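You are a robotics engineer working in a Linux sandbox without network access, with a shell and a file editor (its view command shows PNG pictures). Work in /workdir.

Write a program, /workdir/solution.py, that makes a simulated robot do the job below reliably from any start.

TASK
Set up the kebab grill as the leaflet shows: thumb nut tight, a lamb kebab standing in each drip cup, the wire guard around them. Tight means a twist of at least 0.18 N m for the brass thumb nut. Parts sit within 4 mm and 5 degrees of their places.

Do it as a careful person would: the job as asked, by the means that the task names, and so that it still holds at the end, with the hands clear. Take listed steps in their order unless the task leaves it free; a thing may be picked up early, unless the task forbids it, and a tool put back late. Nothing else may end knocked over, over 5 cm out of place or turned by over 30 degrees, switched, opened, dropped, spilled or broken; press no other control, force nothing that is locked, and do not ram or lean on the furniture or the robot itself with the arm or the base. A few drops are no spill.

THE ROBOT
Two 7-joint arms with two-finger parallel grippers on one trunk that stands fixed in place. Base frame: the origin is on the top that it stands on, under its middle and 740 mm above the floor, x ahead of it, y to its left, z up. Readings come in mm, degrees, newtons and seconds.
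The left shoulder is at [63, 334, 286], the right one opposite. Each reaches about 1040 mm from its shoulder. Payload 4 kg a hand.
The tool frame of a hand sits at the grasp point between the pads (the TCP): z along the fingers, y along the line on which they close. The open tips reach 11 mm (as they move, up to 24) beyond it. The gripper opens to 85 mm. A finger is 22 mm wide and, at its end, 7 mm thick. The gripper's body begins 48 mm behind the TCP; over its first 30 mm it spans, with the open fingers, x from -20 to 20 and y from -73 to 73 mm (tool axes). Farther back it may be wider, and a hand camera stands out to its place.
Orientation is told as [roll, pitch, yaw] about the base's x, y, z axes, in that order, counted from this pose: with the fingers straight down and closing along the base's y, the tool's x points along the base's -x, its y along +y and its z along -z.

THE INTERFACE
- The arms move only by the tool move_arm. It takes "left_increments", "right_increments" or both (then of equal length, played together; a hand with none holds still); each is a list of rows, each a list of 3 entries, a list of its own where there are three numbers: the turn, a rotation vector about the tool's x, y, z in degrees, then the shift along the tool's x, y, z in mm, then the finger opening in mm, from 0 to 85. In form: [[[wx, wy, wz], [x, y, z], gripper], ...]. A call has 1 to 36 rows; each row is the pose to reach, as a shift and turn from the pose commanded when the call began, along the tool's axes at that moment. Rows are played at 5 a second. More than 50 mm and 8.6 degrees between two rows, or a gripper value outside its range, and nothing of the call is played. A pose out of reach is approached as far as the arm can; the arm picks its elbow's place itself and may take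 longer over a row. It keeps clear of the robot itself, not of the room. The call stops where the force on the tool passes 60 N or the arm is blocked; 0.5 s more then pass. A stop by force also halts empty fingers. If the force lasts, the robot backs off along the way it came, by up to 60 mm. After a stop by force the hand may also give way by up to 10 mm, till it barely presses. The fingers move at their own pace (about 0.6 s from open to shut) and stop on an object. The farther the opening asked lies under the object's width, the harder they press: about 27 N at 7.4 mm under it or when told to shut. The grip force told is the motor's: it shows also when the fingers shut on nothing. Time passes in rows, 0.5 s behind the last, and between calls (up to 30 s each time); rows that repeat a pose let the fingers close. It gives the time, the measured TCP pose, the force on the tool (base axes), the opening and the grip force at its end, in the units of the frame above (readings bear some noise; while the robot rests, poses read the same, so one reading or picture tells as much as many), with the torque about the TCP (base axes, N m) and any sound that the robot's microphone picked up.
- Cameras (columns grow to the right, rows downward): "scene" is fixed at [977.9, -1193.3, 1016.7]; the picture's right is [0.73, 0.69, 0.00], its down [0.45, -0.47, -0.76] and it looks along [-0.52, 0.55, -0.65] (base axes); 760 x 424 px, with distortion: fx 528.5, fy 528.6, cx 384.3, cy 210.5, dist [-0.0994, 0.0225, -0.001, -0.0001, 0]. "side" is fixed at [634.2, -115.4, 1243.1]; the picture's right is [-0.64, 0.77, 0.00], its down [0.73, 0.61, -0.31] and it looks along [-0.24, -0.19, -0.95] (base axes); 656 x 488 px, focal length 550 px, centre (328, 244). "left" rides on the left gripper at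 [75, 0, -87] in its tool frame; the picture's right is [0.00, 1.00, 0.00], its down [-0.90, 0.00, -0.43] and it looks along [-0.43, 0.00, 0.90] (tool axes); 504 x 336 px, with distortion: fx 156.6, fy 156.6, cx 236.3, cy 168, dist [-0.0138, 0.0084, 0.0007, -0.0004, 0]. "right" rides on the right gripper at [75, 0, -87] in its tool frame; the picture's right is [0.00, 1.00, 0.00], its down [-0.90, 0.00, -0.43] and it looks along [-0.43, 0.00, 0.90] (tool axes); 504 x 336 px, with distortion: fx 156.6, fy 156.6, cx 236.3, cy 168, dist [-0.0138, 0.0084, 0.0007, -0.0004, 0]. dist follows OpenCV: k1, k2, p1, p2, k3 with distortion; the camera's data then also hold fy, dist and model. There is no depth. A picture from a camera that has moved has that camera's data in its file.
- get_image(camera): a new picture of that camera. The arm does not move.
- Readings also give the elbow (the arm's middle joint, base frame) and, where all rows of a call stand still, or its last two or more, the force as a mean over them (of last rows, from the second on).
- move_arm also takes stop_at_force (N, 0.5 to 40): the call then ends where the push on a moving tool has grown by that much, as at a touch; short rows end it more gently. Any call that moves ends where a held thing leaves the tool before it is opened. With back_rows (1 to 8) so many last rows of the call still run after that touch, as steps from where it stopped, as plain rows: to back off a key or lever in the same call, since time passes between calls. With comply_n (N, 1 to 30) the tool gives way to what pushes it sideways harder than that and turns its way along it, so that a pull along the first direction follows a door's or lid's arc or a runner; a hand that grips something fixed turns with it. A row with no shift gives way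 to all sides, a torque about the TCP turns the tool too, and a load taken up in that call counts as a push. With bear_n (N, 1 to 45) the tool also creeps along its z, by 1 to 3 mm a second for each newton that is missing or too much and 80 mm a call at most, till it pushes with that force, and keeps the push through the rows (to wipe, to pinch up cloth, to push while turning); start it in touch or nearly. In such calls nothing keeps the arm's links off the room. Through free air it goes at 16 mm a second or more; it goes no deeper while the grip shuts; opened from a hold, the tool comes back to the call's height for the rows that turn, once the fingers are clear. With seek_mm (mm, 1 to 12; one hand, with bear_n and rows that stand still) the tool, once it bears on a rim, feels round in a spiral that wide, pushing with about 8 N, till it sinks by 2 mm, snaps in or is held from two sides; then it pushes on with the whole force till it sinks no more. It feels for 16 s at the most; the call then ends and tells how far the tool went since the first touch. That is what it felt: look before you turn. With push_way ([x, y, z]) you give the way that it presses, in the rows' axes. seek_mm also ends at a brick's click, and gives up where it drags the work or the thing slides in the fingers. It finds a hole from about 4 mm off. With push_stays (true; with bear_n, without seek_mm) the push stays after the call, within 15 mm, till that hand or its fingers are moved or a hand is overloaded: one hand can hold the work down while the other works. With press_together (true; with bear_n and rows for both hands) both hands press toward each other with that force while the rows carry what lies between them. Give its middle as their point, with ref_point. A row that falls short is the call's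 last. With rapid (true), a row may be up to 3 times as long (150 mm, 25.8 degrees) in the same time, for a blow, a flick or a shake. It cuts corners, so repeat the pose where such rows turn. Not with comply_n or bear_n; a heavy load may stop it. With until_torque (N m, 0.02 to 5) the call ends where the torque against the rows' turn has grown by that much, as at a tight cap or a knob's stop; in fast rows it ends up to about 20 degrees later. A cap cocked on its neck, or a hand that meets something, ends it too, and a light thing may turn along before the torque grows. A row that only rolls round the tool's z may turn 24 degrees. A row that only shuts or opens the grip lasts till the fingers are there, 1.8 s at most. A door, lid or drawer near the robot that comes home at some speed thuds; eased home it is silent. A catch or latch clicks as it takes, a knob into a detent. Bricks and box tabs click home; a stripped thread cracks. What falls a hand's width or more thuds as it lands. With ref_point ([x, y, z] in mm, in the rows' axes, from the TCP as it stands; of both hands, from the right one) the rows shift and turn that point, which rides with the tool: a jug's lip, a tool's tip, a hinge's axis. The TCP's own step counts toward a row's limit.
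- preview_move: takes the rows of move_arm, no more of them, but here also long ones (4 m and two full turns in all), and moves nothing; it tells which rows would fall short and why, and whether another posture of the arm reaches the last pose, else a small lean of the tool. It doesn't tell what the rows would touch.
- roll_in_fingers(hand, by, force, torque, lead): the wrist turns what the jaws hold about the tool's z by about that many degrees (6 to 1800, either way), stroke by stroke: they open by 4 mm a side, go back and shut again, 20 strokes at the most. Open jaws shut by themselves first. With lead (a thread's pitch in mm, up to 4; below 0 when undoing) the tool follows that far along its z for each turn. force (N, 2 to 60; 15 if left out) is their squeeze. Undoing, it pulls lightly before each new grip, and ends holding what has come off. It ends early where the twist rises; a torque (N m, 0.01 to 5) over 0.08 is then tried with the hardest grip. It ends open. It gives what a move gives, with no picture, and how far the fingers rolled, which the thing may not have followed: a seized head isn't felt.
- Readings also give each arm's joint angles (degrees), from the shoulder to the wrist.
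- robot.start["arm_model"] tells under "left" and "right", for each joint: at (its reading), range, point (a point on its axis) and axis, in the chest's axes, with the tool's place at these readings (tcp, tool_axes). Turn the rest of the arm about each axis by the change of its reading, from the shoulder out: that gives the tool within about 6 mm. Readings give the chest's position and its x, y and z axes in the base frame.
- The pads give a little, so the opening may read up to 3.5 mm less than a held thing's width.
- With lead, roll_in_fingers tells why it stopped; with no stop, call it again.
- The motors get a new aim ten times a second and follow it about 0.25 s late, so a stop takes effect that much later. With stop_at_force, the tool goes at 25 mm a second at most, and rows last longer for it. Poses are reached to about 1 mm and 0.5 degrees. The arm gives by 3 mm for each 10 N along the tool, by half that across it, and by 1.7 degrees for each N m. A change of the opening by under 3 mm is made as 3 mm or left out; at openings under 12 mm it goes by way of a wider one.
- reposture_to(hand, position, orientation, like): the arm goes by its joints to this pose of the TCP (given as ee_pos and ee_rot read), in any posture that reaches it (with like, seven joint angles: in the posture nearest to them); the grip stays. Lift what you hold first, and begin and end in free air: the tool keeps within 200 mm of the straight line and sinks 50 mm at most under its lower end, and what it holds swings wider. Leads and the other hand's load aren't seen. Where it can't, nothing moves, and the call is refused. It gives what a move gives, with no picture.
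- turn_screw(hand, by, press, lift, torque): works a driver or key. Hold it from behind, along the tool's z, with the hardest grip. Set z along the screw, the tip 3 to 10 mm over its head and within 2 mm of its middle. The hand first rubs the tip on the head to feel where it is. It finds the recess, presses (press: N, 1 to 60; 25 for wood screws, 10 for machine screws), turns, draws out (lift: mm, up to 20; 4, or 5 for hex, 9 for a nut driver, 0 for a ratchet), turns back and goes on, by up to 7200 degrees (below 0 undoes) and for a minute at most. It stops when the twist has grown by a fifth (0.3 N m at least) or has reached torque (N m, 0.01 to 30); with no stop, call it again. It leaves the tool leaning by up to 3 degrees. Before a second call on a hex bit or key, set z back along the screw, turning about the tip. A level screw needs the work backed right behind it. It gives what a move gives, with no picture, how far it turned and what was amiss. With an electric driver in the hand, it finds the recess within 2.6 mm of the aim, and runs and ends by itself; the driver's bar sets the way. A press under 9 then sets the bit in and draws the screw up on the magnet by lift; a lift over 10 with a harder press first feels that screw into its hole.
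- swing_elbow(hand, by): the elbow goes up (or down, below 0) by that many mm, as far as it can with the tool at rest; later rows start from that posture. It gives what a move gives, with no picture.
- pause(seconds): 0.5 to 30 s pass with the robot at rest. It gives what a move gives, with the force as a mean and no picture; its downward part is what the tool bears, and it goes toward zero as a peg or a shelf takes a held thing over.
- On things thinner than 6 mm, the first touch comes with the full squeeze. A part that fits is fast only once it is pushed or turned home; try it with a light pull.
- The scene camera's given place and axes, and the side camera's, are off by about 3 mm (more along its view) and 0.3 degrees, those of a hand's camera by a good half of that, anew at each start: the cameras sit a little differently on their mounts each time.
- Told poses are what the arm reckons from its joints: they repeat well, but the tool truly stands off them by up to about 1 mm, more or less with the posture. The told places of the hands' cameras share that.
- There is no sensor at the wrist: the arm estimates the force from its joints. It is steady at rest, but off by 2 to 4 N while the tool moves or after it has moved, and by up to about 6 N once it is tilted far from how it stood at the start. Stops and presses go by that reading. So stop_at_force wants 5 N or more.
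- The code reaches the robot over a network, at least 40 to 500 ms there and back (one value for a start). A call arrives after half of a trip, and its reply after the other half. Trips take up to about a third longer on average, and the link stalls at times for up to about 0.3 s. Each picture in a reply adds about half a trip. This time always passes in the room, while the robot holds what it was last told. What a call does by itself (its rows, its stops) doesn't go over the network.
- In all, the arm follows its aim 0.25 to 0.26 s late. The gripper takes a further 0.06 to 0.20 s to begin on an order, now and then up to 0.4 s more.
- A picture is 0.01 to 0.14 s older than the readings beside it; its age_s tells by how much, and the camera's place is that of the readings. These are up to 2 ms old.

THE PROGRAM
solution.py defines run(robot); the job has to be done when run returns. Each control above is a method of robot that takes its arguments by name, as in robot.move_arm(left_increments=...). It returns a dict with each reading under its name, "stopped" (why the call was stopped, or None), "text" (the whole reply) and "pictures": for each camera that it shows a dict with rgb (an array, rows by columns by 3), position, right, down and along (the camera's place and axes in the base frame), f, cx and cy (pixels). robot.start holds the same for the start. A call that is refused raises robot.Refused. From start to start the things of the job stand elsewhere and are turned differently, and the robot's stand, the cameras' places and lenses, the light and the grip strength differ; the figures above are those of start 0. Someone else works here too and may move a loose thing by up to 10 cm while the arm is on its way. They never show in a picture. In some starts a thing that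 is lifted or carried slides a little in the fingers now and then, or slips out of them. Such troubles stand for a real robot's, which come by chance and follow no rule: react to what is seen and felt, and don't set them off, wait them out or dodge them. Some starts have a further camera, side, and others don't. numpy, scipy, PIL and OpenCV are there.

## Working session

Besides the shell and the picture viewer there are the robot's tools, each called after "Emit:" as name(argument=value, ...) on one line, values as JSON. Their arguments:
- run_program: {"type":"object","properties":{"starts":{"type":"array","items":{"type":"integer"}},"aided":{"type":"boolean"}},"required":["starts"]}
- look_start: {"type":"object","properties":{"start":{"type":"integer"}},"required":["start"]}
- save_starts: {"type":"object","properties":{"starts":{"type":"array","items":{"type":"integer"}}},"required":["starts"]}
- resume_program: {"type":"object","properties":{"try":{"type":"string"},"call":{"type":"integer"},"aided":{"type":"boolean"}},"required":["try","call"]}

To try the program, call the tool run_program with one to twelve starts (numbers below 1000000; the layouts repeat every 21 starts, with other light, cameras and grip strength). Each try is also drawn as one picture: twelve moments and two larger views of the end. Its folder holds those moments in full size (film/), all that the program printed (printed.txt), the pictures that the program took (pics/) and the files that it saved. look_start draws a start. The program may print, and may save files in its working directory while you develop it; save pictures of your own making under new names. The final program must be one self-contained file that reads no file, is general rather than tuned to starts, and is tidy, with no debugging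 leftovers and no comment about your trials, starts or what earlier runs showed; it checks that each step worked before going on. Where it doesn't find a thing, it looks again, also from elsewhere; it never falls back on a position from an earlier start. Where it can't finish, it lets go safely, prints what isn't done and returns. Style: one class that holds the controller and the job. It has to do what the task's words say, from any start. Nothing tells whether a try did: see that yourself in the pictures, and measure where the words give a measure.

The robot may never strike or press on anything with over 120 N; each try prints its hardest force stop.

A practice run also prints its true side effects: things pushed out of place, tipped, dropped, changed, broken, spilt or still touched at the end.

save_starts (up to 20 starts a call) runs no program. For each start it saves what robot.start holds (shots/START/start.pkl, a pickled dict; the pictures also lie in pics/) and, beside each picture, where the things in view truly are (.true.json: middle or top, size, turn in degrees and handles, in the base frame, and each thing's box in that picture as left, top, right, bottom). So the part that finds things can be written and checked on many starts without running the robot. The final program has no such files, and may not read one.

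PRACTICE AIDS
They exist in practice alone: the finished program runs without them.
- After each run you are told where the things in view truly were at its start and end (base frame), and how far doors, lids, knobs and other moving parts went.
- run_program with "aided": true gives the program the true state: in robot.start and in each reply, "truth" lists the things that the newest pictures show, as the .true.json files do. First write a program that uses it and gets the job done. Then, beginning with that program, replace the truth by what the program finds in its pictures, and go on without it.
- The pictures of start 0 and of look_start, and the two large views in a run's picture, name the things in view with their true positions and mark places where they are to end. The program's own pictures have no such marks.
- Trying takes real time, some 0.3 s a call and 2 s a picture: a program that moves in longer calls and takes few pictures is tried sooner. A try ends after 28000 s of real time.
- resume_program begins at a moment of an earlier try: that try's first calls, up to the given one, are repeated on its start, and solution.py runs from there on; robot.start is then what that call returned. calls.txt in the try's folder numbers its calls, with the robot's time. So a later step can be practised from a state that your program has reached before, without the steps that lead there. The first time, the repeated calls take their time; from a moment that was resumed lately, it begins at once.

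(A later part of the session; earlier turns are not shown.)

View /workdir/tmp/a.png

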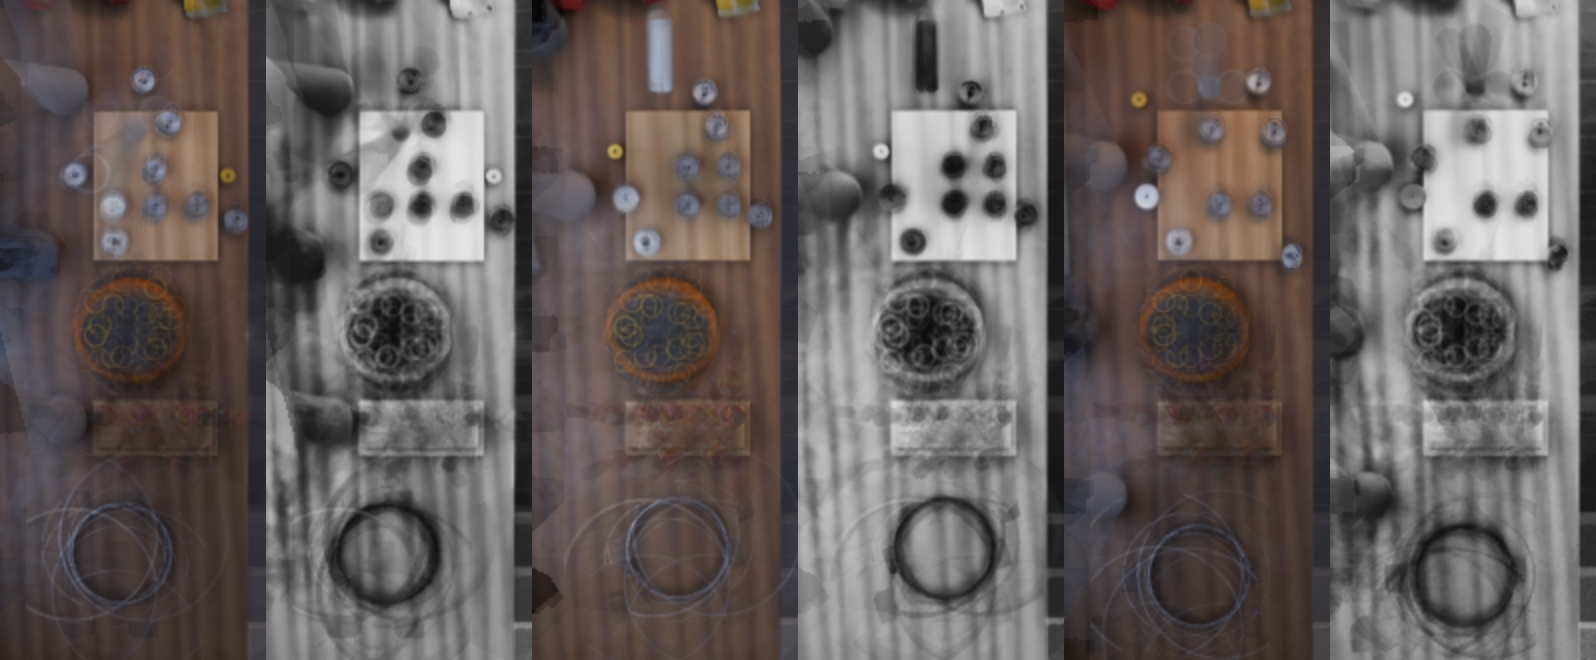

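```bash
cd /workdir && wc -l dev/src/*.py && cat dev/src/0_head.py dev/src/1_motion.py
```

```text
   89 dev/src/0_head.py
  338 dev/src/1_motion.py
  109 dev/src/2_plan.py
  109 dev/src/3_vision.py
   81 dev/src/4_find.py
  248 dev/src/5_parts.py
  117 dev/src/6_scene.py
  311 dev/src/7_job.py
 1402 total
"""Set up the kebab grill as its leaflet shows.

Lengths are in mm and angles in degrees. Poses are 4x4 frames in the robot's base frame. A part's
frame has its origin in the middle of its foot and z along its axis.
"""
from types import SimpleNamespace as Item

import cv2
import numpy as np
from scipy import ndimage, optimize
from scipy.spatial.transform import Rotation

HANDS = ('left', 'right')
UP = np.array([0., 0., 1.])

# The robot.
UPPER_ARM, FOREARM, WRIST = 420.8, 314.4, 309.4
PAD_HALF, FINGER_LINK = 11., 57.15
CAMERA = np.array([75., 0., -87.])
HAND_BOXES = [((62, 98), (-24, 24), (-118, -83)), ((38, 62), (-15, 15), (-120, -105)),
              ((-56, -31), (-22, 22), (-125, -82)), ((55, 85), (-45, 45), (-190, -145))]
HAND_DRUMS = [(38, -100), (38, -120), (46, -142), (46, -175), (46, -210), (46, -250), (50, -300)]
STAND = [(0., 0., 50., -1., 130.), (-60., 0., 40., -1., 130.), (-105., 0., 40., -1., 1500.)]

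# The grill.
BASE_RADIUS, PLATE_Z, STUD_Z, GUARD_RADIUS = 107., 48., 204., 97.5
SEATS, SEAT_CIRCLE, SEAT_RADIUS, SEAT_Z = 7, 68., 18., 54.
BOARD_HALF, BOARD_Z, RACK_Z = np.array([124., 148.]), 10., 35.
NUT_Z, NUT_TORQUE = 196., .4

# Each kind of part as a stack of cylinders (radius, from, to).
SHAPES = {
    'ring': [(26., 0., 10.), (17., 10., 17.)],
    'tube': [(23., 0., 130.)],
    'cap': [(17.5, 0., 6.), (25., 6., 14.)],
    'nut': [(7.5, 0., 4.), (14.5, 4., 16.)],
    'cup': [(15., 0., 8.), (24., 8., 20.), (7., 20., 34.)],
    'kebab': [(2.25, 0., 36.), (13.5, 36., 141.), (6.3, 141., 180.)],
    'guard': [(100., 0., 148.)],
}
# What shows of each in a picture: rims (radius, height, weight; a weight under 0 marks a lower rim,
# of which the near half shows), a dark hole (height, radius in it, radius on its wall, weight) and
# straight sides (radius, from, to, weight).
MARKS = {
    'ring': Item(rims=[(26.2, 10., .4), (26.2, 0., -.1), (8.8, 17.3, .25), (17., 17.3, .1)], hole=(17., 6., 13., .2),
                 sides=None),
    'tube': Item(rims=[(23., 130., .35), (18.3, 130., .2), (23., 0., -.15)], hole=None, sides=(23., 5., 125., .5)),
    'cap': Item(rims=[(25.2, 13.5, .55), (25.2, 6., -.1), (3., 14., .15)], hole=(14., 1., 7., .25), sides=None),
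    'nut': Item(rims=[(14.5, 16., .55), (14.5, 4., -.1), (3., 16., .15)], hole=(16., 1., 7., .25), sides=None),
    'cup': Item(rims=[(23.7, 20.5, .6), (4., 33.7, .3)], hole=(33.7, 2., 5.7, .15), sides=None),
    'kebab': Item(rims=[(6., 180., .4)], hole=None, sides=(6.2, 146., 177., .6)),
    'guard': Item(rims=[(97.5, 148., .5), (97.5, 77., .25), (97.5, 16.5, .25)], hole=None, sides=None),
}
# How each is gripped: height of the pads' lowest corner over the foot, length of the contact above
# it, finger gap before the grip, width in the grip, and the tool's leans, the preferred one first.
GRIPS = {
    'ring': Item(low=2.5, length=8., gap=68., width=50., tilts=(40, 44, -54, -58)),
    'tube': Item(low=98., length=30., gap=68., width=46., tilts=(0, 15, -15, 30, -30)),
    'cap': Item(low=3.5, length=14., gap=68., width=50., tilts=(0, 15, -15, 30, -30)),
    'nut': Item(low=4.5, length=12., gap=50., width=29., tilts=(0, 15, -15, 30, -30)),
    'cup': Item(low=22., length=12., gap=32., width=13., tilts=(22, 15, 30, 38, -30, -38)),
    'kebab': Item(low=148., length=32., gap=34., width=12.5, tilts=(15, 0, 25)),
    'guard': Item(low=133., length=15., gap=30., width=4.5, tilts=(0,)),
}
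# Where each goes: the height of its foot, and how far over that it is aimed and first can catch.
PLACES = {
    'ring': Item(z=48., drop=175., entry=130.),
    'tube': Item(z=58., drop=168., entry=7.),
    'cap': Item(z=182., drop=45., entry=22.),
    'nut': Item(z=201., drop=30., entry=3.),
    'cup': Item(z=48., drop=40., entry=6.),
    'kebab': Item(z=58., drop=45., entry=24.),
    'guard': Item(z=40., drop=222., entry=8.),
}


class KebabGrill:
    """The controller of the two arms and the job that they do."""

    def __init__(self, robot):
        self.robot, self.now = robot, robot.start
        self.shoulder = {hand: self.now['chest position'] + np.array([60., side, 0.])
                         for hand, side in zip(HANDS, (330., -330.))}
        self.aim = {hand: self.pose(hand) for hand in HANDS}
        self.gap, self.opening = dict.fromkeys(HANDS, 85.), dict.fromkeys(HANDS, 85.)
        self.load, self.mount, self.busy = dict.fromkeys(HANDS), {}, None
        self.grill, self.front, self.area, self.board = None, 0., None, None
        self.parts, self.fixtures, self.filled = [], [], np.zeros(SEATS, bool)

    # ---------------------------------------------------------------- frames

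    @staticmethod
    def frame(position=(0., 0., 0.), axes=np.eye(3)):
        position, axes = np.asarray(position, float), np.asarray(axes, float)
        out = np.zeros(np.broadcast_shapes(position.shape[:-1], axes.shape[:-2]) + (4, 4))
        out[..., :3, :3], out[..., :3, 3], out[..., 3, 3] = axes, position, 1.
        return out

    @staticmethod
    def shifted(pose, by):
        by = np.asarray(by, float)
        out = pose + np.zeros(by.shape[:-1] + (4, 4))
        out[..., :3, 3] += by
        return out

    @staticmethod
    def turn(vector):
        vector = np.asarray(vector, float)
        matrices = Rotation.from_rotvec(vector.reshape(-1, 3), degrees=True).as_matrix()
        return matrices.reshape(vector.shape[:-1] + (3, 3))

    @classmethod
    def spin(cls, angle):
        return cls.turn(np.multiply.outer(angle, UP))

    @staticmethod
    def swing(start, end):
        """The shortest turn from one direction to another, as a rotation vector."""
        normal = np.cross(start, end)
        size = np.linalg.norm(normal, axis=-1, keepdims=True)
        angle = np.degrees(np.arctan2(size, np.sum(start * end, -1, keepdims=True)))
        return np.where(size > 1e-9, normal / np.maximum(size, 1e-9), [1., 0., 0.]) * angle

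    @staticmethod
    def flat(angle):
        angle = np.radians(angle)
        return np.stack([np.cos(angle), np.sin(angle), np.zeros_like(angle)], -1)

    @staticmethod
    def bearing(vector):
        return np.degrees(np.arctan2(vector[..., 1], vector[..., 0]))

    @staticmethod
    def wrap(angle, period=360.):
        return (angle + period / 2) % period - period / 2

    @staticmethod
    def apply(pose, points):
        return points @ np.swapaxes(pose[..., :3, :3], -1, -2) + pose[..., None, :3, 3]

    @classmethod
    def facing(cls, heading, tilt=0.):
        """Tool axes with the camera toward `heading`; the wrist leans that way by `tilt`."""
        lean = cls.turn(np.multiply.outer(tilt, [0., -1., 0.]))
        return cls.spin(heading) @ np.diag([1., -1., -1.]) @ lean

    @classmethod
    def line(cls, start, end, step=45., turn=8.):
        """Poses on the straight way to `end`, without `start`."""
        shift = end[:3, 3] - start[:3, 3]
        vector = Rotation.from_matrix(start[:3, :3].T @ end[:3, :3]).as_rotvec(degrees=True)
        count = int(np.ceil(max(np.linalg.norm(shift) / step, np.linalg.norm(vector) / turn, 1.)))
        share = np.arange(1, count + 1)[:, None] / count
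        return cls.frame(start[:3, 3] + share * shift, start[:3, :3] @ cls.turn(share * vector))

    # ---------------------------------------------------------------- the arms

    def pose(self, hand):
        axes = Rotation.from_euler('xyz', self.now[hand + '_ee_rot'], degrees=True).as_matrix()
        return self.frame(self.now[hand + '_ee_pos'], axes @ np.diag([-1., 1., -1.]))

    def posture(self, hand, poses):
        """The elbow-up posture of tool poses, with `slack`, its least distance to a joint limit."""
        x, z = poses[..., :3, 0], poses[..., :3, 2]
        wrist = poses[..., :3, 3] - WRIST * z - self.shoulder[hand]
        span, radius = np.linalg.norm(wrist, axis=-1), np.hypot(wrist[..., 0], wrist[..., 1])
        azimuth = self.bearing(wrist)
        out = self.flat(azimuth)
        cosine = (span ** 2 + UPPER_ARM ** 2 - FOREARM ** 2) / (2 * span * UPPER_ARM)
        rise = np.arctan2(wrist[..., 2], radius) + np.arccos(np.clip(cosine, -1, 1))
        elbow = UPPER_ARM * (np.cos(rise)[..., None] * out + np.sin(rise)[..., None] * UP)
        fore = (wrist - elbow) / np.linalg.norm(wrist - elbow, axis=-1, keepdims=True)
        normal, side = np.cross(fore, z), np.cross(UP, out)
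        across = np.cross(z, normal)

        def angle(start, end, about):
            return np.degrees(np.arctan2(np.sum(np.cross(start, end) * about, -1), np.sum(start * end, -1)))

        bend = np.degrees(np.arccos(np.clip(np.sum(fore * z, -1), -1, 1)))
        twist, roll = angle(side, normal, fore), angle(across, x, z)
        slack = np.min([(span - 250) / 3, (724 - span) / 2, (radius - 110) / 3, bend - 14, 113 - bend,
                        115 - abs(twist), (150 - abs(roll)) / 2, (135 - abs(azimuth)) / 2], axis=0)
        mirror = np.sign(self.shoulder[hand][1])
        fold = np.degrees(rise - np.arctan2(fore[..., 2], np.sum(fore * out, -1)))
        joints = [-mirror * azimuth, 90 - np.degrees(rise), 0., fold, mirror * twist, bend, mirror * roll]
        return Item(slack=slack, roll=roll, joints=joints,
                    elbow=elbow + self.shoulder[hand], wrist=wrist + self.shoulder[hand])

    @staticmethod
    def tip_reach(opening):
        """How far the finger tips stand beyond the TCP."""
        return np.sqrt(FINGER_LINK ** 2 - (opening / 2 - 6.) ** 2) - 33.2

    @classmethod
    def finger_boxes(cls, opening):
        """The fingers and their knuckles as boxes (x, y and z ranges) in the tool frame."""
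        tip, half, wide = cls.tip_reach(opening), opening / 2, 61 + 12 * np.sqrt(opening / 85)
        finger = np.array([[(-11, 11), (half, half + 6.5), (tip - 7, tip)],
                           [(-11, 11), (half, half + 13.5), (tip - 42, tip - 7)],
                           [(-14, 14), (half + 3, half + 31), (tip - 62, tip - 46)]])
        return [*finger, *(finger * [[1], [-1], [1]]), np.array([(-20, 20), (-wide, wide), (-90, -48)])]

    @staticmethod
    def box_points(box, step):
        grid = np.stack(np.meshgrid(*[np.linspace(a, b, int(np.ceil(abs(b - a) / step)) + 1) for a, b in box],
                                    indexing='ij'), -1)
        inner = np.zeros(grid.shape[:3], bool)
        inner[1:-1, 1:-1, 1:-1] = True
        return grid[~inner]

    @classmethod
    def hand_points(cls, *openings):
        """Points on the outside of the gripper, its camera and the wrist, in the tool frame."""
        boxes = [box for opening in openings for box in cls.finger_boxes(opening)[:-1]]
        boxes += [cls.finger_boxes(max(openings))[-1], *HAND_BOXES]
        drums = [radius * cls.flat(np.arange(0, 360, 22.5)) + z * UP for radius, z in HAND_DRUMS]
        return np.vstack([cls.box_points(box, 15.) for box in boxes] + drums)

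    @classmethod
    def part_points(cls, kind):
        """Points on the outside of a part, in its own frame."""
        rings = []
        for radius, low, high in SHAPES[kind]:
            around = radius * cls.flat(np.linspace(0, 360, int(max(4, radius / 3)) + 2, endpoint=False))
            rings += [around + z * UP for z in np.linspace(low, high, int((high - low) / 40) + 2)]
        return np.vstack(rings)

    def body_points(self, hand):
        """The hand as it is now, with what it holds."""
        points, load = self.hand_points(self.gap[hand]), self.load[hand]
        if load is None:
            return points
        return np.vstack([points, self.apply(load.hold, self.part_points(load.kind))])

    @staticmethod
    def distance(points, posts):
        """For each group of points, the least distance to upright cylinders (x, y, radius, from, to)."""
        low, high = points.min(axis=(0, 1)), points.max(axis=(0, 1))
        least = np.full(len(points), 60., np.float32)
        x, y, z = np.moveaxis(points.astype(np.float32), -1, 0).copy()
        for px, py, radius, bottom, top in np.asarray(posts, np.float32):
            reach = radius + 60
            if low[0] - reach < px < high[0] + reach and low[1] - reach < py < high[1] + reach and low[2] < top + 60:
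                side = np.sqrt((x - px) ** 2 + (y - py) ** 2) - radius
                least = np.minimum(least, np.maximum(side, np.maximum(z - top, bottom - z)).min(axis=1))
        return least

    def fence(self, points):
        """How far points keep inside the work area; the room behind and beside it is unknown."""
        back, right, left = self.area
        x, y, z = np.moveaxis(points, -1, 0)
        over = np.minimum(60 + .45 * z, 180)
        low = np.minimum(x - back, np.minimum(y - right, left - y)) + over
        high = np.minimum(x - min(back - 180, -150), np.minimum(y - min(right - 180, -450), max(left + 180, 450) - y))
        return np.maximum(low, np.minimum(high, z - 320)).min(axis=-1)

    def clearance(self, hand, poses, points, posts):
        """How far the given tool points and the forearm stay from the posts and the fence, for each pose."""
        arm = self.posture(hand, poses)
        fore = arm.wrist[:, None] + np.linspace(0, 1, 5)[:, None] * (arm.elbow - arm.wrist)[:, None]
        thick = np.array(posts) + [0, 0, 48, -48, 48]
        own = np.hypot(*(thick[:, :2] - self.shoulder[hand][:2]).T) < 1
        points = self.apply(poses, points)
        return np.min([self.distance(points, posts), self.distance(fore, thick[~own]),
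                       self.fence(points), self.fence(fore) - 45], axis=0)

    def rest_pose(self, hand):
        """Where a hand waits: high, and well to its own side of the grill."""
        side = np.sign(self.shoulder[hand][1])
        aside = (self.grill[1] - self.shoulder[hand][1]) * side + 500 if self.grill is not None else 0.
        azimuth = side * np.clip(np.degrees(np.arcsin(np.clip(aside / 400, -1, 1))), -20, 70)
        return self.frame(self.shoulder[hand] * [1, 1, 0] + 400 * self.flat(azimuth) + 410 * UP, self.facing(azimuth))

    def robot_posts(self, hand, moving=False):
        """The robot's stand and the other arm as posts; the other arm at rest, unless `hand` is moving now."""
        other = HANDS[hand == 'left']
        pose = self.aim[other] if moving else self.rest_pose(other)
        arm = self.posture(other, pose)
        joints = [self.shoulder[other], arm.elbow, arm.wrist, pose[:3, 3] - 60 * pose[:3, 2]]
        posts = [(*self.shoulder[side][:2], 62., -1., 350.) for side in HANDS] + STAND
        for start, end, radius in zip(joints, joints[1:], (70., 70., 100.)):
            posts += [(x, y, radius, z - 70, z + 70) for x, y, z in np.linspace(start, end, 5)]
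        return posts

    def polar(self, hand, pose):
        """A tool pose as azimuth, radius and height about the arm's column, two leans and a spin."""
        offset = pose[:3, 3] - self.shoulder[hand]
        azimuth = self.bearing(offset)
        axes = self.spin(-azimuth) @ pose[:3, :3]
        lean = self.swing(-UP, axes[:, 2])
        roll = self.posture(hand, pose).roll
        spin = self.wrap(self.bearing(self.turn(-lean) @ axes[:, 0]) + roll) - roll
        return np.array([azimuth, np.hypot(*offset[:2]), pose[2, 3], lean[0], lean[1], spin])

    def sweep(self, hand, knots):
        """Tool poses, one a row, through knots given as by `polar`."""
        pieces = []
        for start, end in zip(knots, knots[1:]):
            change = end - start
            length = np.linalg.norm([np.radians(change[0]) * max(start[1], end[1]), change[1], change[2]])
            angle = abs(change[0] + change[5]) + np.hypot(*change[3:5]) + abs(change[0]) * np.sin(
                np.radians(max(np.hypot(*start[3:5]), np.hypot(*end[3:5]))))
            count = int(np.ceil(max(length / 44, angle / 8.2) - 1e-3))
            pieces.append(start + np.arange(1, count + 1)[:, None] / max(count, 1) * change)
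        way = np.vstack(pieces + [knots[-1]])
        position = self.shoulder[hand] * [1, 1, 0] + way[:, 1:2] * self.flat(way[:, 0]) + way[:, 2:3] * UP
        lean = self.turn(np.c_[way[:, 3:5], np.zeros(len(way))])
        return self.frame(position, self.spin(way[:, 0]) @ lean @ self.facing(way[:, 5]))

    def route(self, hand, goal):
        """The shortest of a family of ways to `goal` that keeps within reach and clear of everything."""
        start = self.aim[hand]
        first, last = self.polar(hand, start), self.polar(hand, goal)
        points, posts = self.body_points(hand), self.posts(hand, moving=True)
        ends = np.array([start, goal])
        slack = min(0., self.posture(hand, ends).slack.min() - 3)
        room = np.minimum(self.clearance(hand, ends, points, posts) - 2, 22.)

        def raised(knot, height, radius=None):
            knot = knot.copy()
            knot[2] = max(knot[2], height)
            if radius:
                knot[1], knot[3:5] = radius, 0.
            return knot

        ways = []
        for height in (0., 160., 240., 290., 350., 420., 480.):
            for rise in (1., .5, 0.):
                for sink in (1., .5, 0.):
                    up = raised(first, first[2] + rise * (height - first[2]))
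                    down = raised(last, last[2] + sink * (height - last[2]))
                    middles = [[], [raised((first + last) / 2, height)]]
                    for radius in (380., 500.):
                        middles += [[raised((first + last) / 2, height, radius)],
                                    [raised(first, height, radius), raised(last, height, radius)]]
                    ways += [np.array([first, up, *middle, down, last]) for middle in middles]
        weights = np.array([7., 1., 1., 5., 5., 3.])
        ways = {tuple(np.round(way, 1).ravel()): way for way in ways}.values()
        for knots in sorted(ways, key=lambda way: np.linalg.norm(np.diff(way, axis=0) * weights, axis=1).sum()):
            poses = self.sweep(hand, knots)
            if self.posture(hand, poses).slack.min() < slack:
                continue
            away = np.linalg.norm(poses[:, None, :3, 3] - ends[:, :3, 3], axis=-1)
            needed = np.minimum((room + np.maximum(away - 150, 0) / 5).min(axis=1), 22.)
            low = self.apply(poses, points)[..., 2].min(axis=1)
            if low.min() >= min(low[0], low[-1], 40.) - 1 and np.all(self.clearance(hand, poses, points, posts) >= needed):
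                return poses
        return None

    def play(self, hand, poses, **options):
        """Send tool poses as rows. Returns why the arm stopped, or None."""
        for first in range(0, len(poses), 20):
            rows = poses[first:first + 20]
            steps = np.linalg.inv(self.aim[hand]) @ rows
            turns = Rotation.from_matrix(steps[:, :3, :3]).as_rotvec(degrees=True)
            increments = [[turn.tolist(), step[:3, 3].tolist(), float(self.opening[hand])]
                          for turn, step in zip(turns, steps)]
            self.now = self.robot.move_arm(**{hand + '_increments': increments}, **options)
            reached = self.pose(hand)
            error = np.linalg.inv(rows[-1]) @ reached
            short = np.linalg.norm(error[:3, 3]) > 8 or Rotation.from_matrix(error[:3, :3]).magnitude() > .07
            stopped = self.now['stopped'] or ('it fell short' if short else None)
            self.aim[hand] = reached if stopped else rows[-1]
            if stopped:
                return stopped
        return None

    def move(self, hand, goal, step=45., **options):
        return self.play(hand, self.line(self.aim[hand], goal, step), **options)

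    def fingers(self, hand, opening):
        """Open or shut the fingers and return the gap between them."""
        self.opening[hand] = opening
        self.play(hand, np.array([self.aim[hand]] * 3))
        self.gap[hand] = float(np.clip(self.now[hand + '_opening'], 0, 85))
        return self.now[hand + '_opening']

    def settle(self, hand, goal, within=.35, tries=3):
        """Trim the tool's measured pose, or that of its load's foot, toward `goal`."""
        hold = self.load[hand].hold if self.load[hand] else np.eye(4)
        for _ in range(tries):
            error = ((goal - self.pose(hand)) @ hold)[:3, 3]
            if np.hypot(*error[:2]) < within:
                return
            self.move(hand, self.shifted(self.aim[hand], error))

    def raise_elbow(self, hand):
        """The elbow wanders as the arm moves; bring it back on top."""
        top = self.posture(hand, self.aim[hand]).elbow
        if np.linalg.norm(top - self.now[hand + '_elbow']) > 80:
            self.now = self.robot.swing_elbow(hand=hand, by=float(top[2] - self.now[hand + '_elbow'][2] + 20))

    def unwind(self, hand):
        """Rise, and get into the elbow-up posture that the planning counts on."""
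        self.move(hand, self.shifted(self.aim[hand], max(390. - self.aim[hand][2, 3], 0.) * UP))
        if np.abs(np.subtract(self.now[hand + '_joint angles'], self.posture(hand, self.aim[hand]).joints)).max() > 75:
            azimuth, radius = self.polar(hand, self.aim[hand])[:2]
            position = self.shoulder[hand] * [1, 1, 0] + np.clip(radius, 350, 500) * self.flat(azimuth) + 410 * UP
            goal = self.frame(position, self.facing(azimuth))
            self.now = self.robot.reposture_to(
                hand=hand, position=position.tolist(), orientation=[0., 0., float(self.wrap(azimuth + 180))],
                like=[float(angle) for angle in self.posture(hand, goal).joints])
            self.aim[hand] = self.pose(hand)

    def rest(self, hand):
        goal = self.rest_pose(hand)
        return np.linalg.norm(self.aim[hand][:3, 3] - goal[:3, 3]) < 30 or self.follow(hand, goal)

    def travel(self, hand, goal):
        """Bring the other hand to rest and this one to `goal`. False if there is no clear way."""
        other = HANDS[hand == 'left']
        if not self.rest(other):
            self.rest(hand)
            self.rest(other)
        self.busy = hand
        return self.follow(hand, goal)

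    def follow(self, hand, goal):
        poses = self.route(hand, goal)
        if poses is None:
            return False
        for piece in np.array_split(poses, -(-len(poses) // 16)):
            stopped = self.play(hand, piece)
            if stopped:
                raise RuntimeError(f'the {hand} hand was stopped on its way: {stopped}')
            self.raise_elbow(hand)
        return True
```

```bash
cd /workdir && cat dev/src/2_plan.py dev/src/3_vision.py
```

```text
    # ---------------------------------------------------------------- planning grips

    def part_posts(self, part):
        foot, axis = part.pose[:3, 3], part.pose[:3, 2]
        lean = np.hypot(*axis[:2])
        posts = []
        for radius, low, high in SHAPES[part.kind]:
            count = int(lean * (high - low) / 10) + 1
            for along in low + (np.arange(count) + .5) * (high - low) / count:
                x, y, z = foot + along * axis
                half = (high - low) / count / 2
                posts.append((x, y, radius + half * lean / 2, -1., z + half * abs(axis[2]) + radius * lean))
        if part.kind == 'guard':
            posts += [(*(foot + side * 104 * part.pose[:3, 0])[:2], 19., -1., foot[2] + 148) for side in (-1, 1)]
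        return posts

    def posts(self, hand, skip=None, moving=False):
        """Everything that stands about, as upright cylinders (x, y, radius, from, to)."""
        posts = self.robot_posts(hand, moving) + self.fixtures
        if self.grill is not None:
            x, y = self.grill[:2]
            posts += [(x, y, BASE_RADIUS, -1., PLATE_Z - 6), (x, y, 8.5, -1., 178.), (x, y, 3., -1., STUD_Z)]
            posts += [(*seat[:2], 21., -1., SEAT_Z) for seat in self.seats(self.grill, self.front)]
        for part in self.parts:
            if part is not skip and not any(part is load for load in self.load.values()):
                posts += self.part_posts(part)
        return posts

    @classmethod
    def seats(cls, grill, front):
        return grill[..., None, :] + SEAT_CIRCLE * cls.flat(np.add.outer(front, np.arange(SEATS) * 360 / SEATS))

    def floor(self, points, grow=0.):
        """The height of the top, or of the board on it, under the given points."""
        if self.board is None:
            return np.zeros(points.shape[:-1])
        local = (points - self.board.middle) @ self.spin(self.board.yaw)
        return np.where(np.all(abs(local[..., :2]) < BOARD_HALF + grow, -1), BOARD_Z, 0.)

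    def grip_frame(self, kind, tilt, rise=0.):
        """The tool in a part's frame, the camera toward x, leaning by `tilt`."""
        grip, angle = GRIPS[kind], np.radians(max(abs(tilt), .01))
        middle, slope = (grip.length - rise) / 2, np.tan(angle)
        corner = -(max(-middle / slope, middle * slope - 2 * PAD_HALF / np.cos(angle)) + middle * slope) / 2
        tip = [np.copysign(1, tilt) * (corner - PAD_HALF * np.cos(angle)), 0., grip.low + rise + PAD_HALF * np.sin(angle)]
        axes = self.facing(0., tilt)
        return self.frame(tip - self.tip_reach(grip.width) * axes[:, 2], axes)

    def around(self, pose, local, step=10.):
        """A frame given in a round part's frame, turned to all sides about the part's axis."""
        return pose @ self.frame(axes=self.spin(np.arange(0., 360., step))) @ local

    def rate(self, hand, poses, lifts, points, posts):
        """How well the tool can come straight down to each pose; under 0 it can't."""
        way = self.shifted(poses[:, None], np.multiply.outer(lifts, UP))
        slack = self.posture(hand, way).slack.min(axis=1)
        score = np.where(slack < 0, slack - 50, slack)
        good = np.flatnonzero(slack >= 0)
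        if len(good):
            room = self.clearance(hand, way[good].reshape(-1, 4, 4), points, posts).reshape(len(good), -1).min(axis=1)
            low = self.apply(poses[good], points)
            room = np.where((low[..., 2] - self.floor(low, 3.)).min(axis=1) < 1., -5., room)
            score[good] = np.minimum(np.minimum(slack[good], 12.), room - 2) + .05 * (
                np.minimum(slack[good], 30.) + np.minimum(room, 30.)) * (room > 2)
        return score

    def best_pick(self, hand, part, poses):
        grip = GRIPS[part.kind]
        score = self.rate(hand, poses, [0., 20., 45., 75.], self.hand_points(grip.gap, grip.width), self.posts(hand, part))
        score -= 8 * abs(poses[:, 2, 1]) * (score > 8)
        return score.max(), poses[score.argmax()]

    def best_put(self, hand, part, goal, poses):
        grip, posts = GRIPS[part.kind], np.array(self.posts(hand, part))
        under = (np.hypot(*(posts[:, :2] - goal.pose[:2, 3]).T) < 5) & (posts[:, 2] > 15) & (part.kind != 'guard')
        posts[under, 4] = np.minimum(posts[under, 4], goal.pose[2, 3] - 12)
        score = self.rate(hand, poses, np.linspace(0., goal.drop, 4), self.hand_points(grip.width + 12, grip.width), posts)
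        return score.max(), poses[score.argmax()]

    def grips(self, part, goal):
        """The ways to hold a part: a cost, the tool poses to pick from and those to put down with."""
        if part.kind == 'guard':
            for tabs in (self.front + 90, self.front - 90):
                for angle in self.front + (np.arange(SEATS) + .5) * 360 / SEATS - tabs:
                    for side in (-90, 90) if abs(self.wrap(angle, 180.)) > 25 else ():
                        local = self.frame(GUARD_RADIUS * self.flat(angle) + 156.5 * UP, self.facing(angle + side))
                        yield 0., part.pose @ local[None], self.frame(goal.pose[:3, 3], self.spin(tabs)) @ local[None]
            return
        lying = part.pose[2, 2] < .5
        tilts = (45, -45, 55, -55, 65, -65) if lying else GRIPS[part.kind].tilts
        for tilt in tilts:
            for rise in (0.,) if lying else (0., 2.5):
                local = self.grip_frame(part.kind, tilt, rise)
                cost = .08 * abs(abs(tilt) - abs(tilts[0])) + rise + (tilt < 0)
                yield cost, self.around(part.pose, local), self.around(goal.pose, local)

    def plan(self, part, goal, hands=HANDS):
        """The best hand and two tool poses that take `part` to `goal`, or None."""
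        best = None
        for cost, picks, puts in self.grips(part, goal):
            for hand in hands if best is None or best.score < 15 - cost else ():
                take, pick = self.best_pick(hand, part, picks)
                if take >= 0:
                    leave, put = self.best_put(hand, part, goal, puts)
                    score = min(take, leave) + .1 * max(take, leave) - cost
                    if leave >= 0 and (best is None or score > best.score):
                        best = Item(score=score, hand=hand, pick=pick, put=put)
        return best

    # ---------------------------------------------------------------- pictures

    def view_of(self, picture, camera):
        """A picture with its lens, its place and, for a hand's camera, the tool's pose."""
        axes = np.array([picture['right'], picture['down'], picture['along']], float).T
        left, _, right = np.linalg.svd(axes)
        view = Item(camera=camera, rgb=np.asarray(picture['rgb'], np.float32),
                    told=self.frame(picture['position'], left @ right),
                    focal=np.array([picture['f'], picture.get('fy', picture['f'])]),
                    centre=np.array([picture['cx'], picture['cy']]) - .5,
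                    dist=np.array(picture.get('dist', [0.] * 5), float))
        view.pose = view.told @ self.mount.get(camera, np.eye(4))
        if camera in HANDS:
            view.tool, view.gap = self.pose(camera), self.now[camera + '_opening']
        return view

    @staticmethod
    def lens(view, local):
        """Pixels of points given in the camera's frame; those out of its field land far outside."""
        depth = np.maximum(local[..., 2], 1e-3)
        x, y = np.clip(local[..., 0] / depth, -2.5, 2.5), np.clip(local[..., 1] / depth, -2.5, 2.5)
        k1, k2, p1, p2, k3 = view.dist
        square = x * x + y * y
        scale = 1 + square * (k1 + square * (k2 + square * k3))
        bent = np.stack([x * scale + 2 * p1 * x * y + p2 * (square + 2 * x * x),
                         y * scale + 2 * p2 * x * y + p1 * (square + 2 * y * y)], -1)
        field = 1.3 * np.sum((np.array(view.rgb.shape[1::-1]) / 2 / view.focal) ** 2)
        return np.where((square < field)[..., None], bent * view.focal + view.centre, -99.)

    @classmethod
    def project(cls, view, points):
        return cls.lens(view, (points - view.pose[:3, 3]) @ view.pose[:3, :3])

    @staticmethod
    def on_level(view, pixels, height):
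        """Where the rays of the pixels meet a level plane."""
        matrix = np.diag([*view.focal, 1.])
        matrix[:2, 2] = view.centre
        plain = cv2.undistortPoints(np.asarray(pixels, float).reshape(-1, 1, 2), matrix, view.dist)[:, 0]
        rays = np.c_[plain, np.ones(len(plain))] @ view.pose[:3, :3].T
        return view.pose[:3, 3] + rays * (height - view.pose[2, 3]) / np.minimum(rays[:, 2:], -1e-3)

    @staticmethod
    def sample(image, pixels):
        """The image between its pixels; 0 outside."""
        spots = pixels.reshape(-1, 2).astype(np.float32)
        grid = np.zeros((-(-len(spots) // 512), 512, 2), np.float32)
        grid.reshape(-1, 2)[:len(spots)] = spots
        values = cv2.remap(image, grid, None, cv2.INTER_LINEAR)
        return values.reshape((-1,) + image.shape[2:])[:len(spots)].reshape(pixels.shape[:-1] + image.shape[2:])

    @staticmethod
    def blur(image, sigma):
        return cv2.GaussianBlur(image, (0, 0), sigma)

    @staticmethod
    def climb(score, start, spread, rounds=14, count=120):
        """Maximise a function of many trial vectors at once by narrowing random trials."""
        chance = np.random.default_rng(0)
        middle, spread = np.array(start, float), np.diag(np.square(np.array(spread, float)))
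        best, top = middle, -np.inf
        for _ in range(rounds):
            trials = chance.multivariate_normal(middle, spread, count, method='eigh')
            trials[0], trials[1] = middle, best
            values = score(trials)
            elite = trials[np.argsort(values)[-count // 8:]]
            best, top = elite[-1], values.max()
            spread = .3 * spread + .7 * (elite - middle).T @ (elite - middle) / len(elite)
            middle = elite.mean(axis=0)
        return best, top

    def snap(self, camera):
        return self.view_of(self.robot.get_image(camera=camera)['pictures'][camera], camera)

    def in_sight(self, view):
        """1 for the pixels that the fingers don't cover, else 0."""
        if not hasattr(view, 'sight'):
            view.sight = np.ones(view.rgb.shape[:2], np.float32)
            if view.camera in HANDS:
                for box in self.finger_boxes(np.clip(view.gap, 0, 85)):
                    pixels = self.project(view, self.apply(view.tool, self.box_points(box, 4.)))
                    pixels = pixels[pixels[:, 0] > -99].round().astype(np.int32)
                    cv2.fillConvexPoly(view.sight, cv2.convexHull(pixels), 0.)
            view.sight = cv2.erode(view.sight, np.ones((3, 3)), borderValue=0)
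        return view.sight

    def viewpoints(self, target, distance, hands, heading):
        """Hands and poses from which their cameras look down on `target`, the best first."""
        headings, tilts, rays = (grid.ravel() for grid in np.meshgrid(
            np.arange(0., 360., 15.), [-25., -10., 5., 20., 35.], [0., 12., 22.]))
        axes = self.facing(headings, tilts)
        ray = (axes @ np.c_[-np.sin(np.radians(rays)), 0 * rays, np.cos(np.radians(rays))][..., None])[..., 0]
        poses = self.frame(target - distance * ray - axes @ CAMERA, axes)
        cost = .3 * np.degrees(np.arccos(np.clip(-ray[:, 2], -1, 1))) + .1 * abs(rays - 12) + .03 * abs(tilts)
        cost += .15 * abs(self.wrap(headings - heading, 180.))
        spots = []
        for hand in hands:
            score = self.rate(hand, self.shifted(poses, -15 * UP), [0.], self.body_points(hand), self.posts(hand))
            roll = abs(self.posture(hand, poses).roll - self.posture(hand, self.aim[hand]).roll)
            merit = score - cost - .015 * roll + 3 * (hand == self.busy)
            spots += [Item(merit=merit[index], hand=hand, pose=poses[index]) for index in np.flatnonzero(score > 0)]
        return sorted(spots, key=lambda spot: -spot.merit)

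    def look(self, target, distance, hands=HANDS, heading=0.):
        """A list with a picture of `target` from a hand's camera; empty if no hand gets there."""
        for spot in self.viewpoints(target, distance, hands, heading)[:20:4]:
            if self.travel(spot.hand, spot.pose):
                return [self.snap(spot.hand)]
        return []
```

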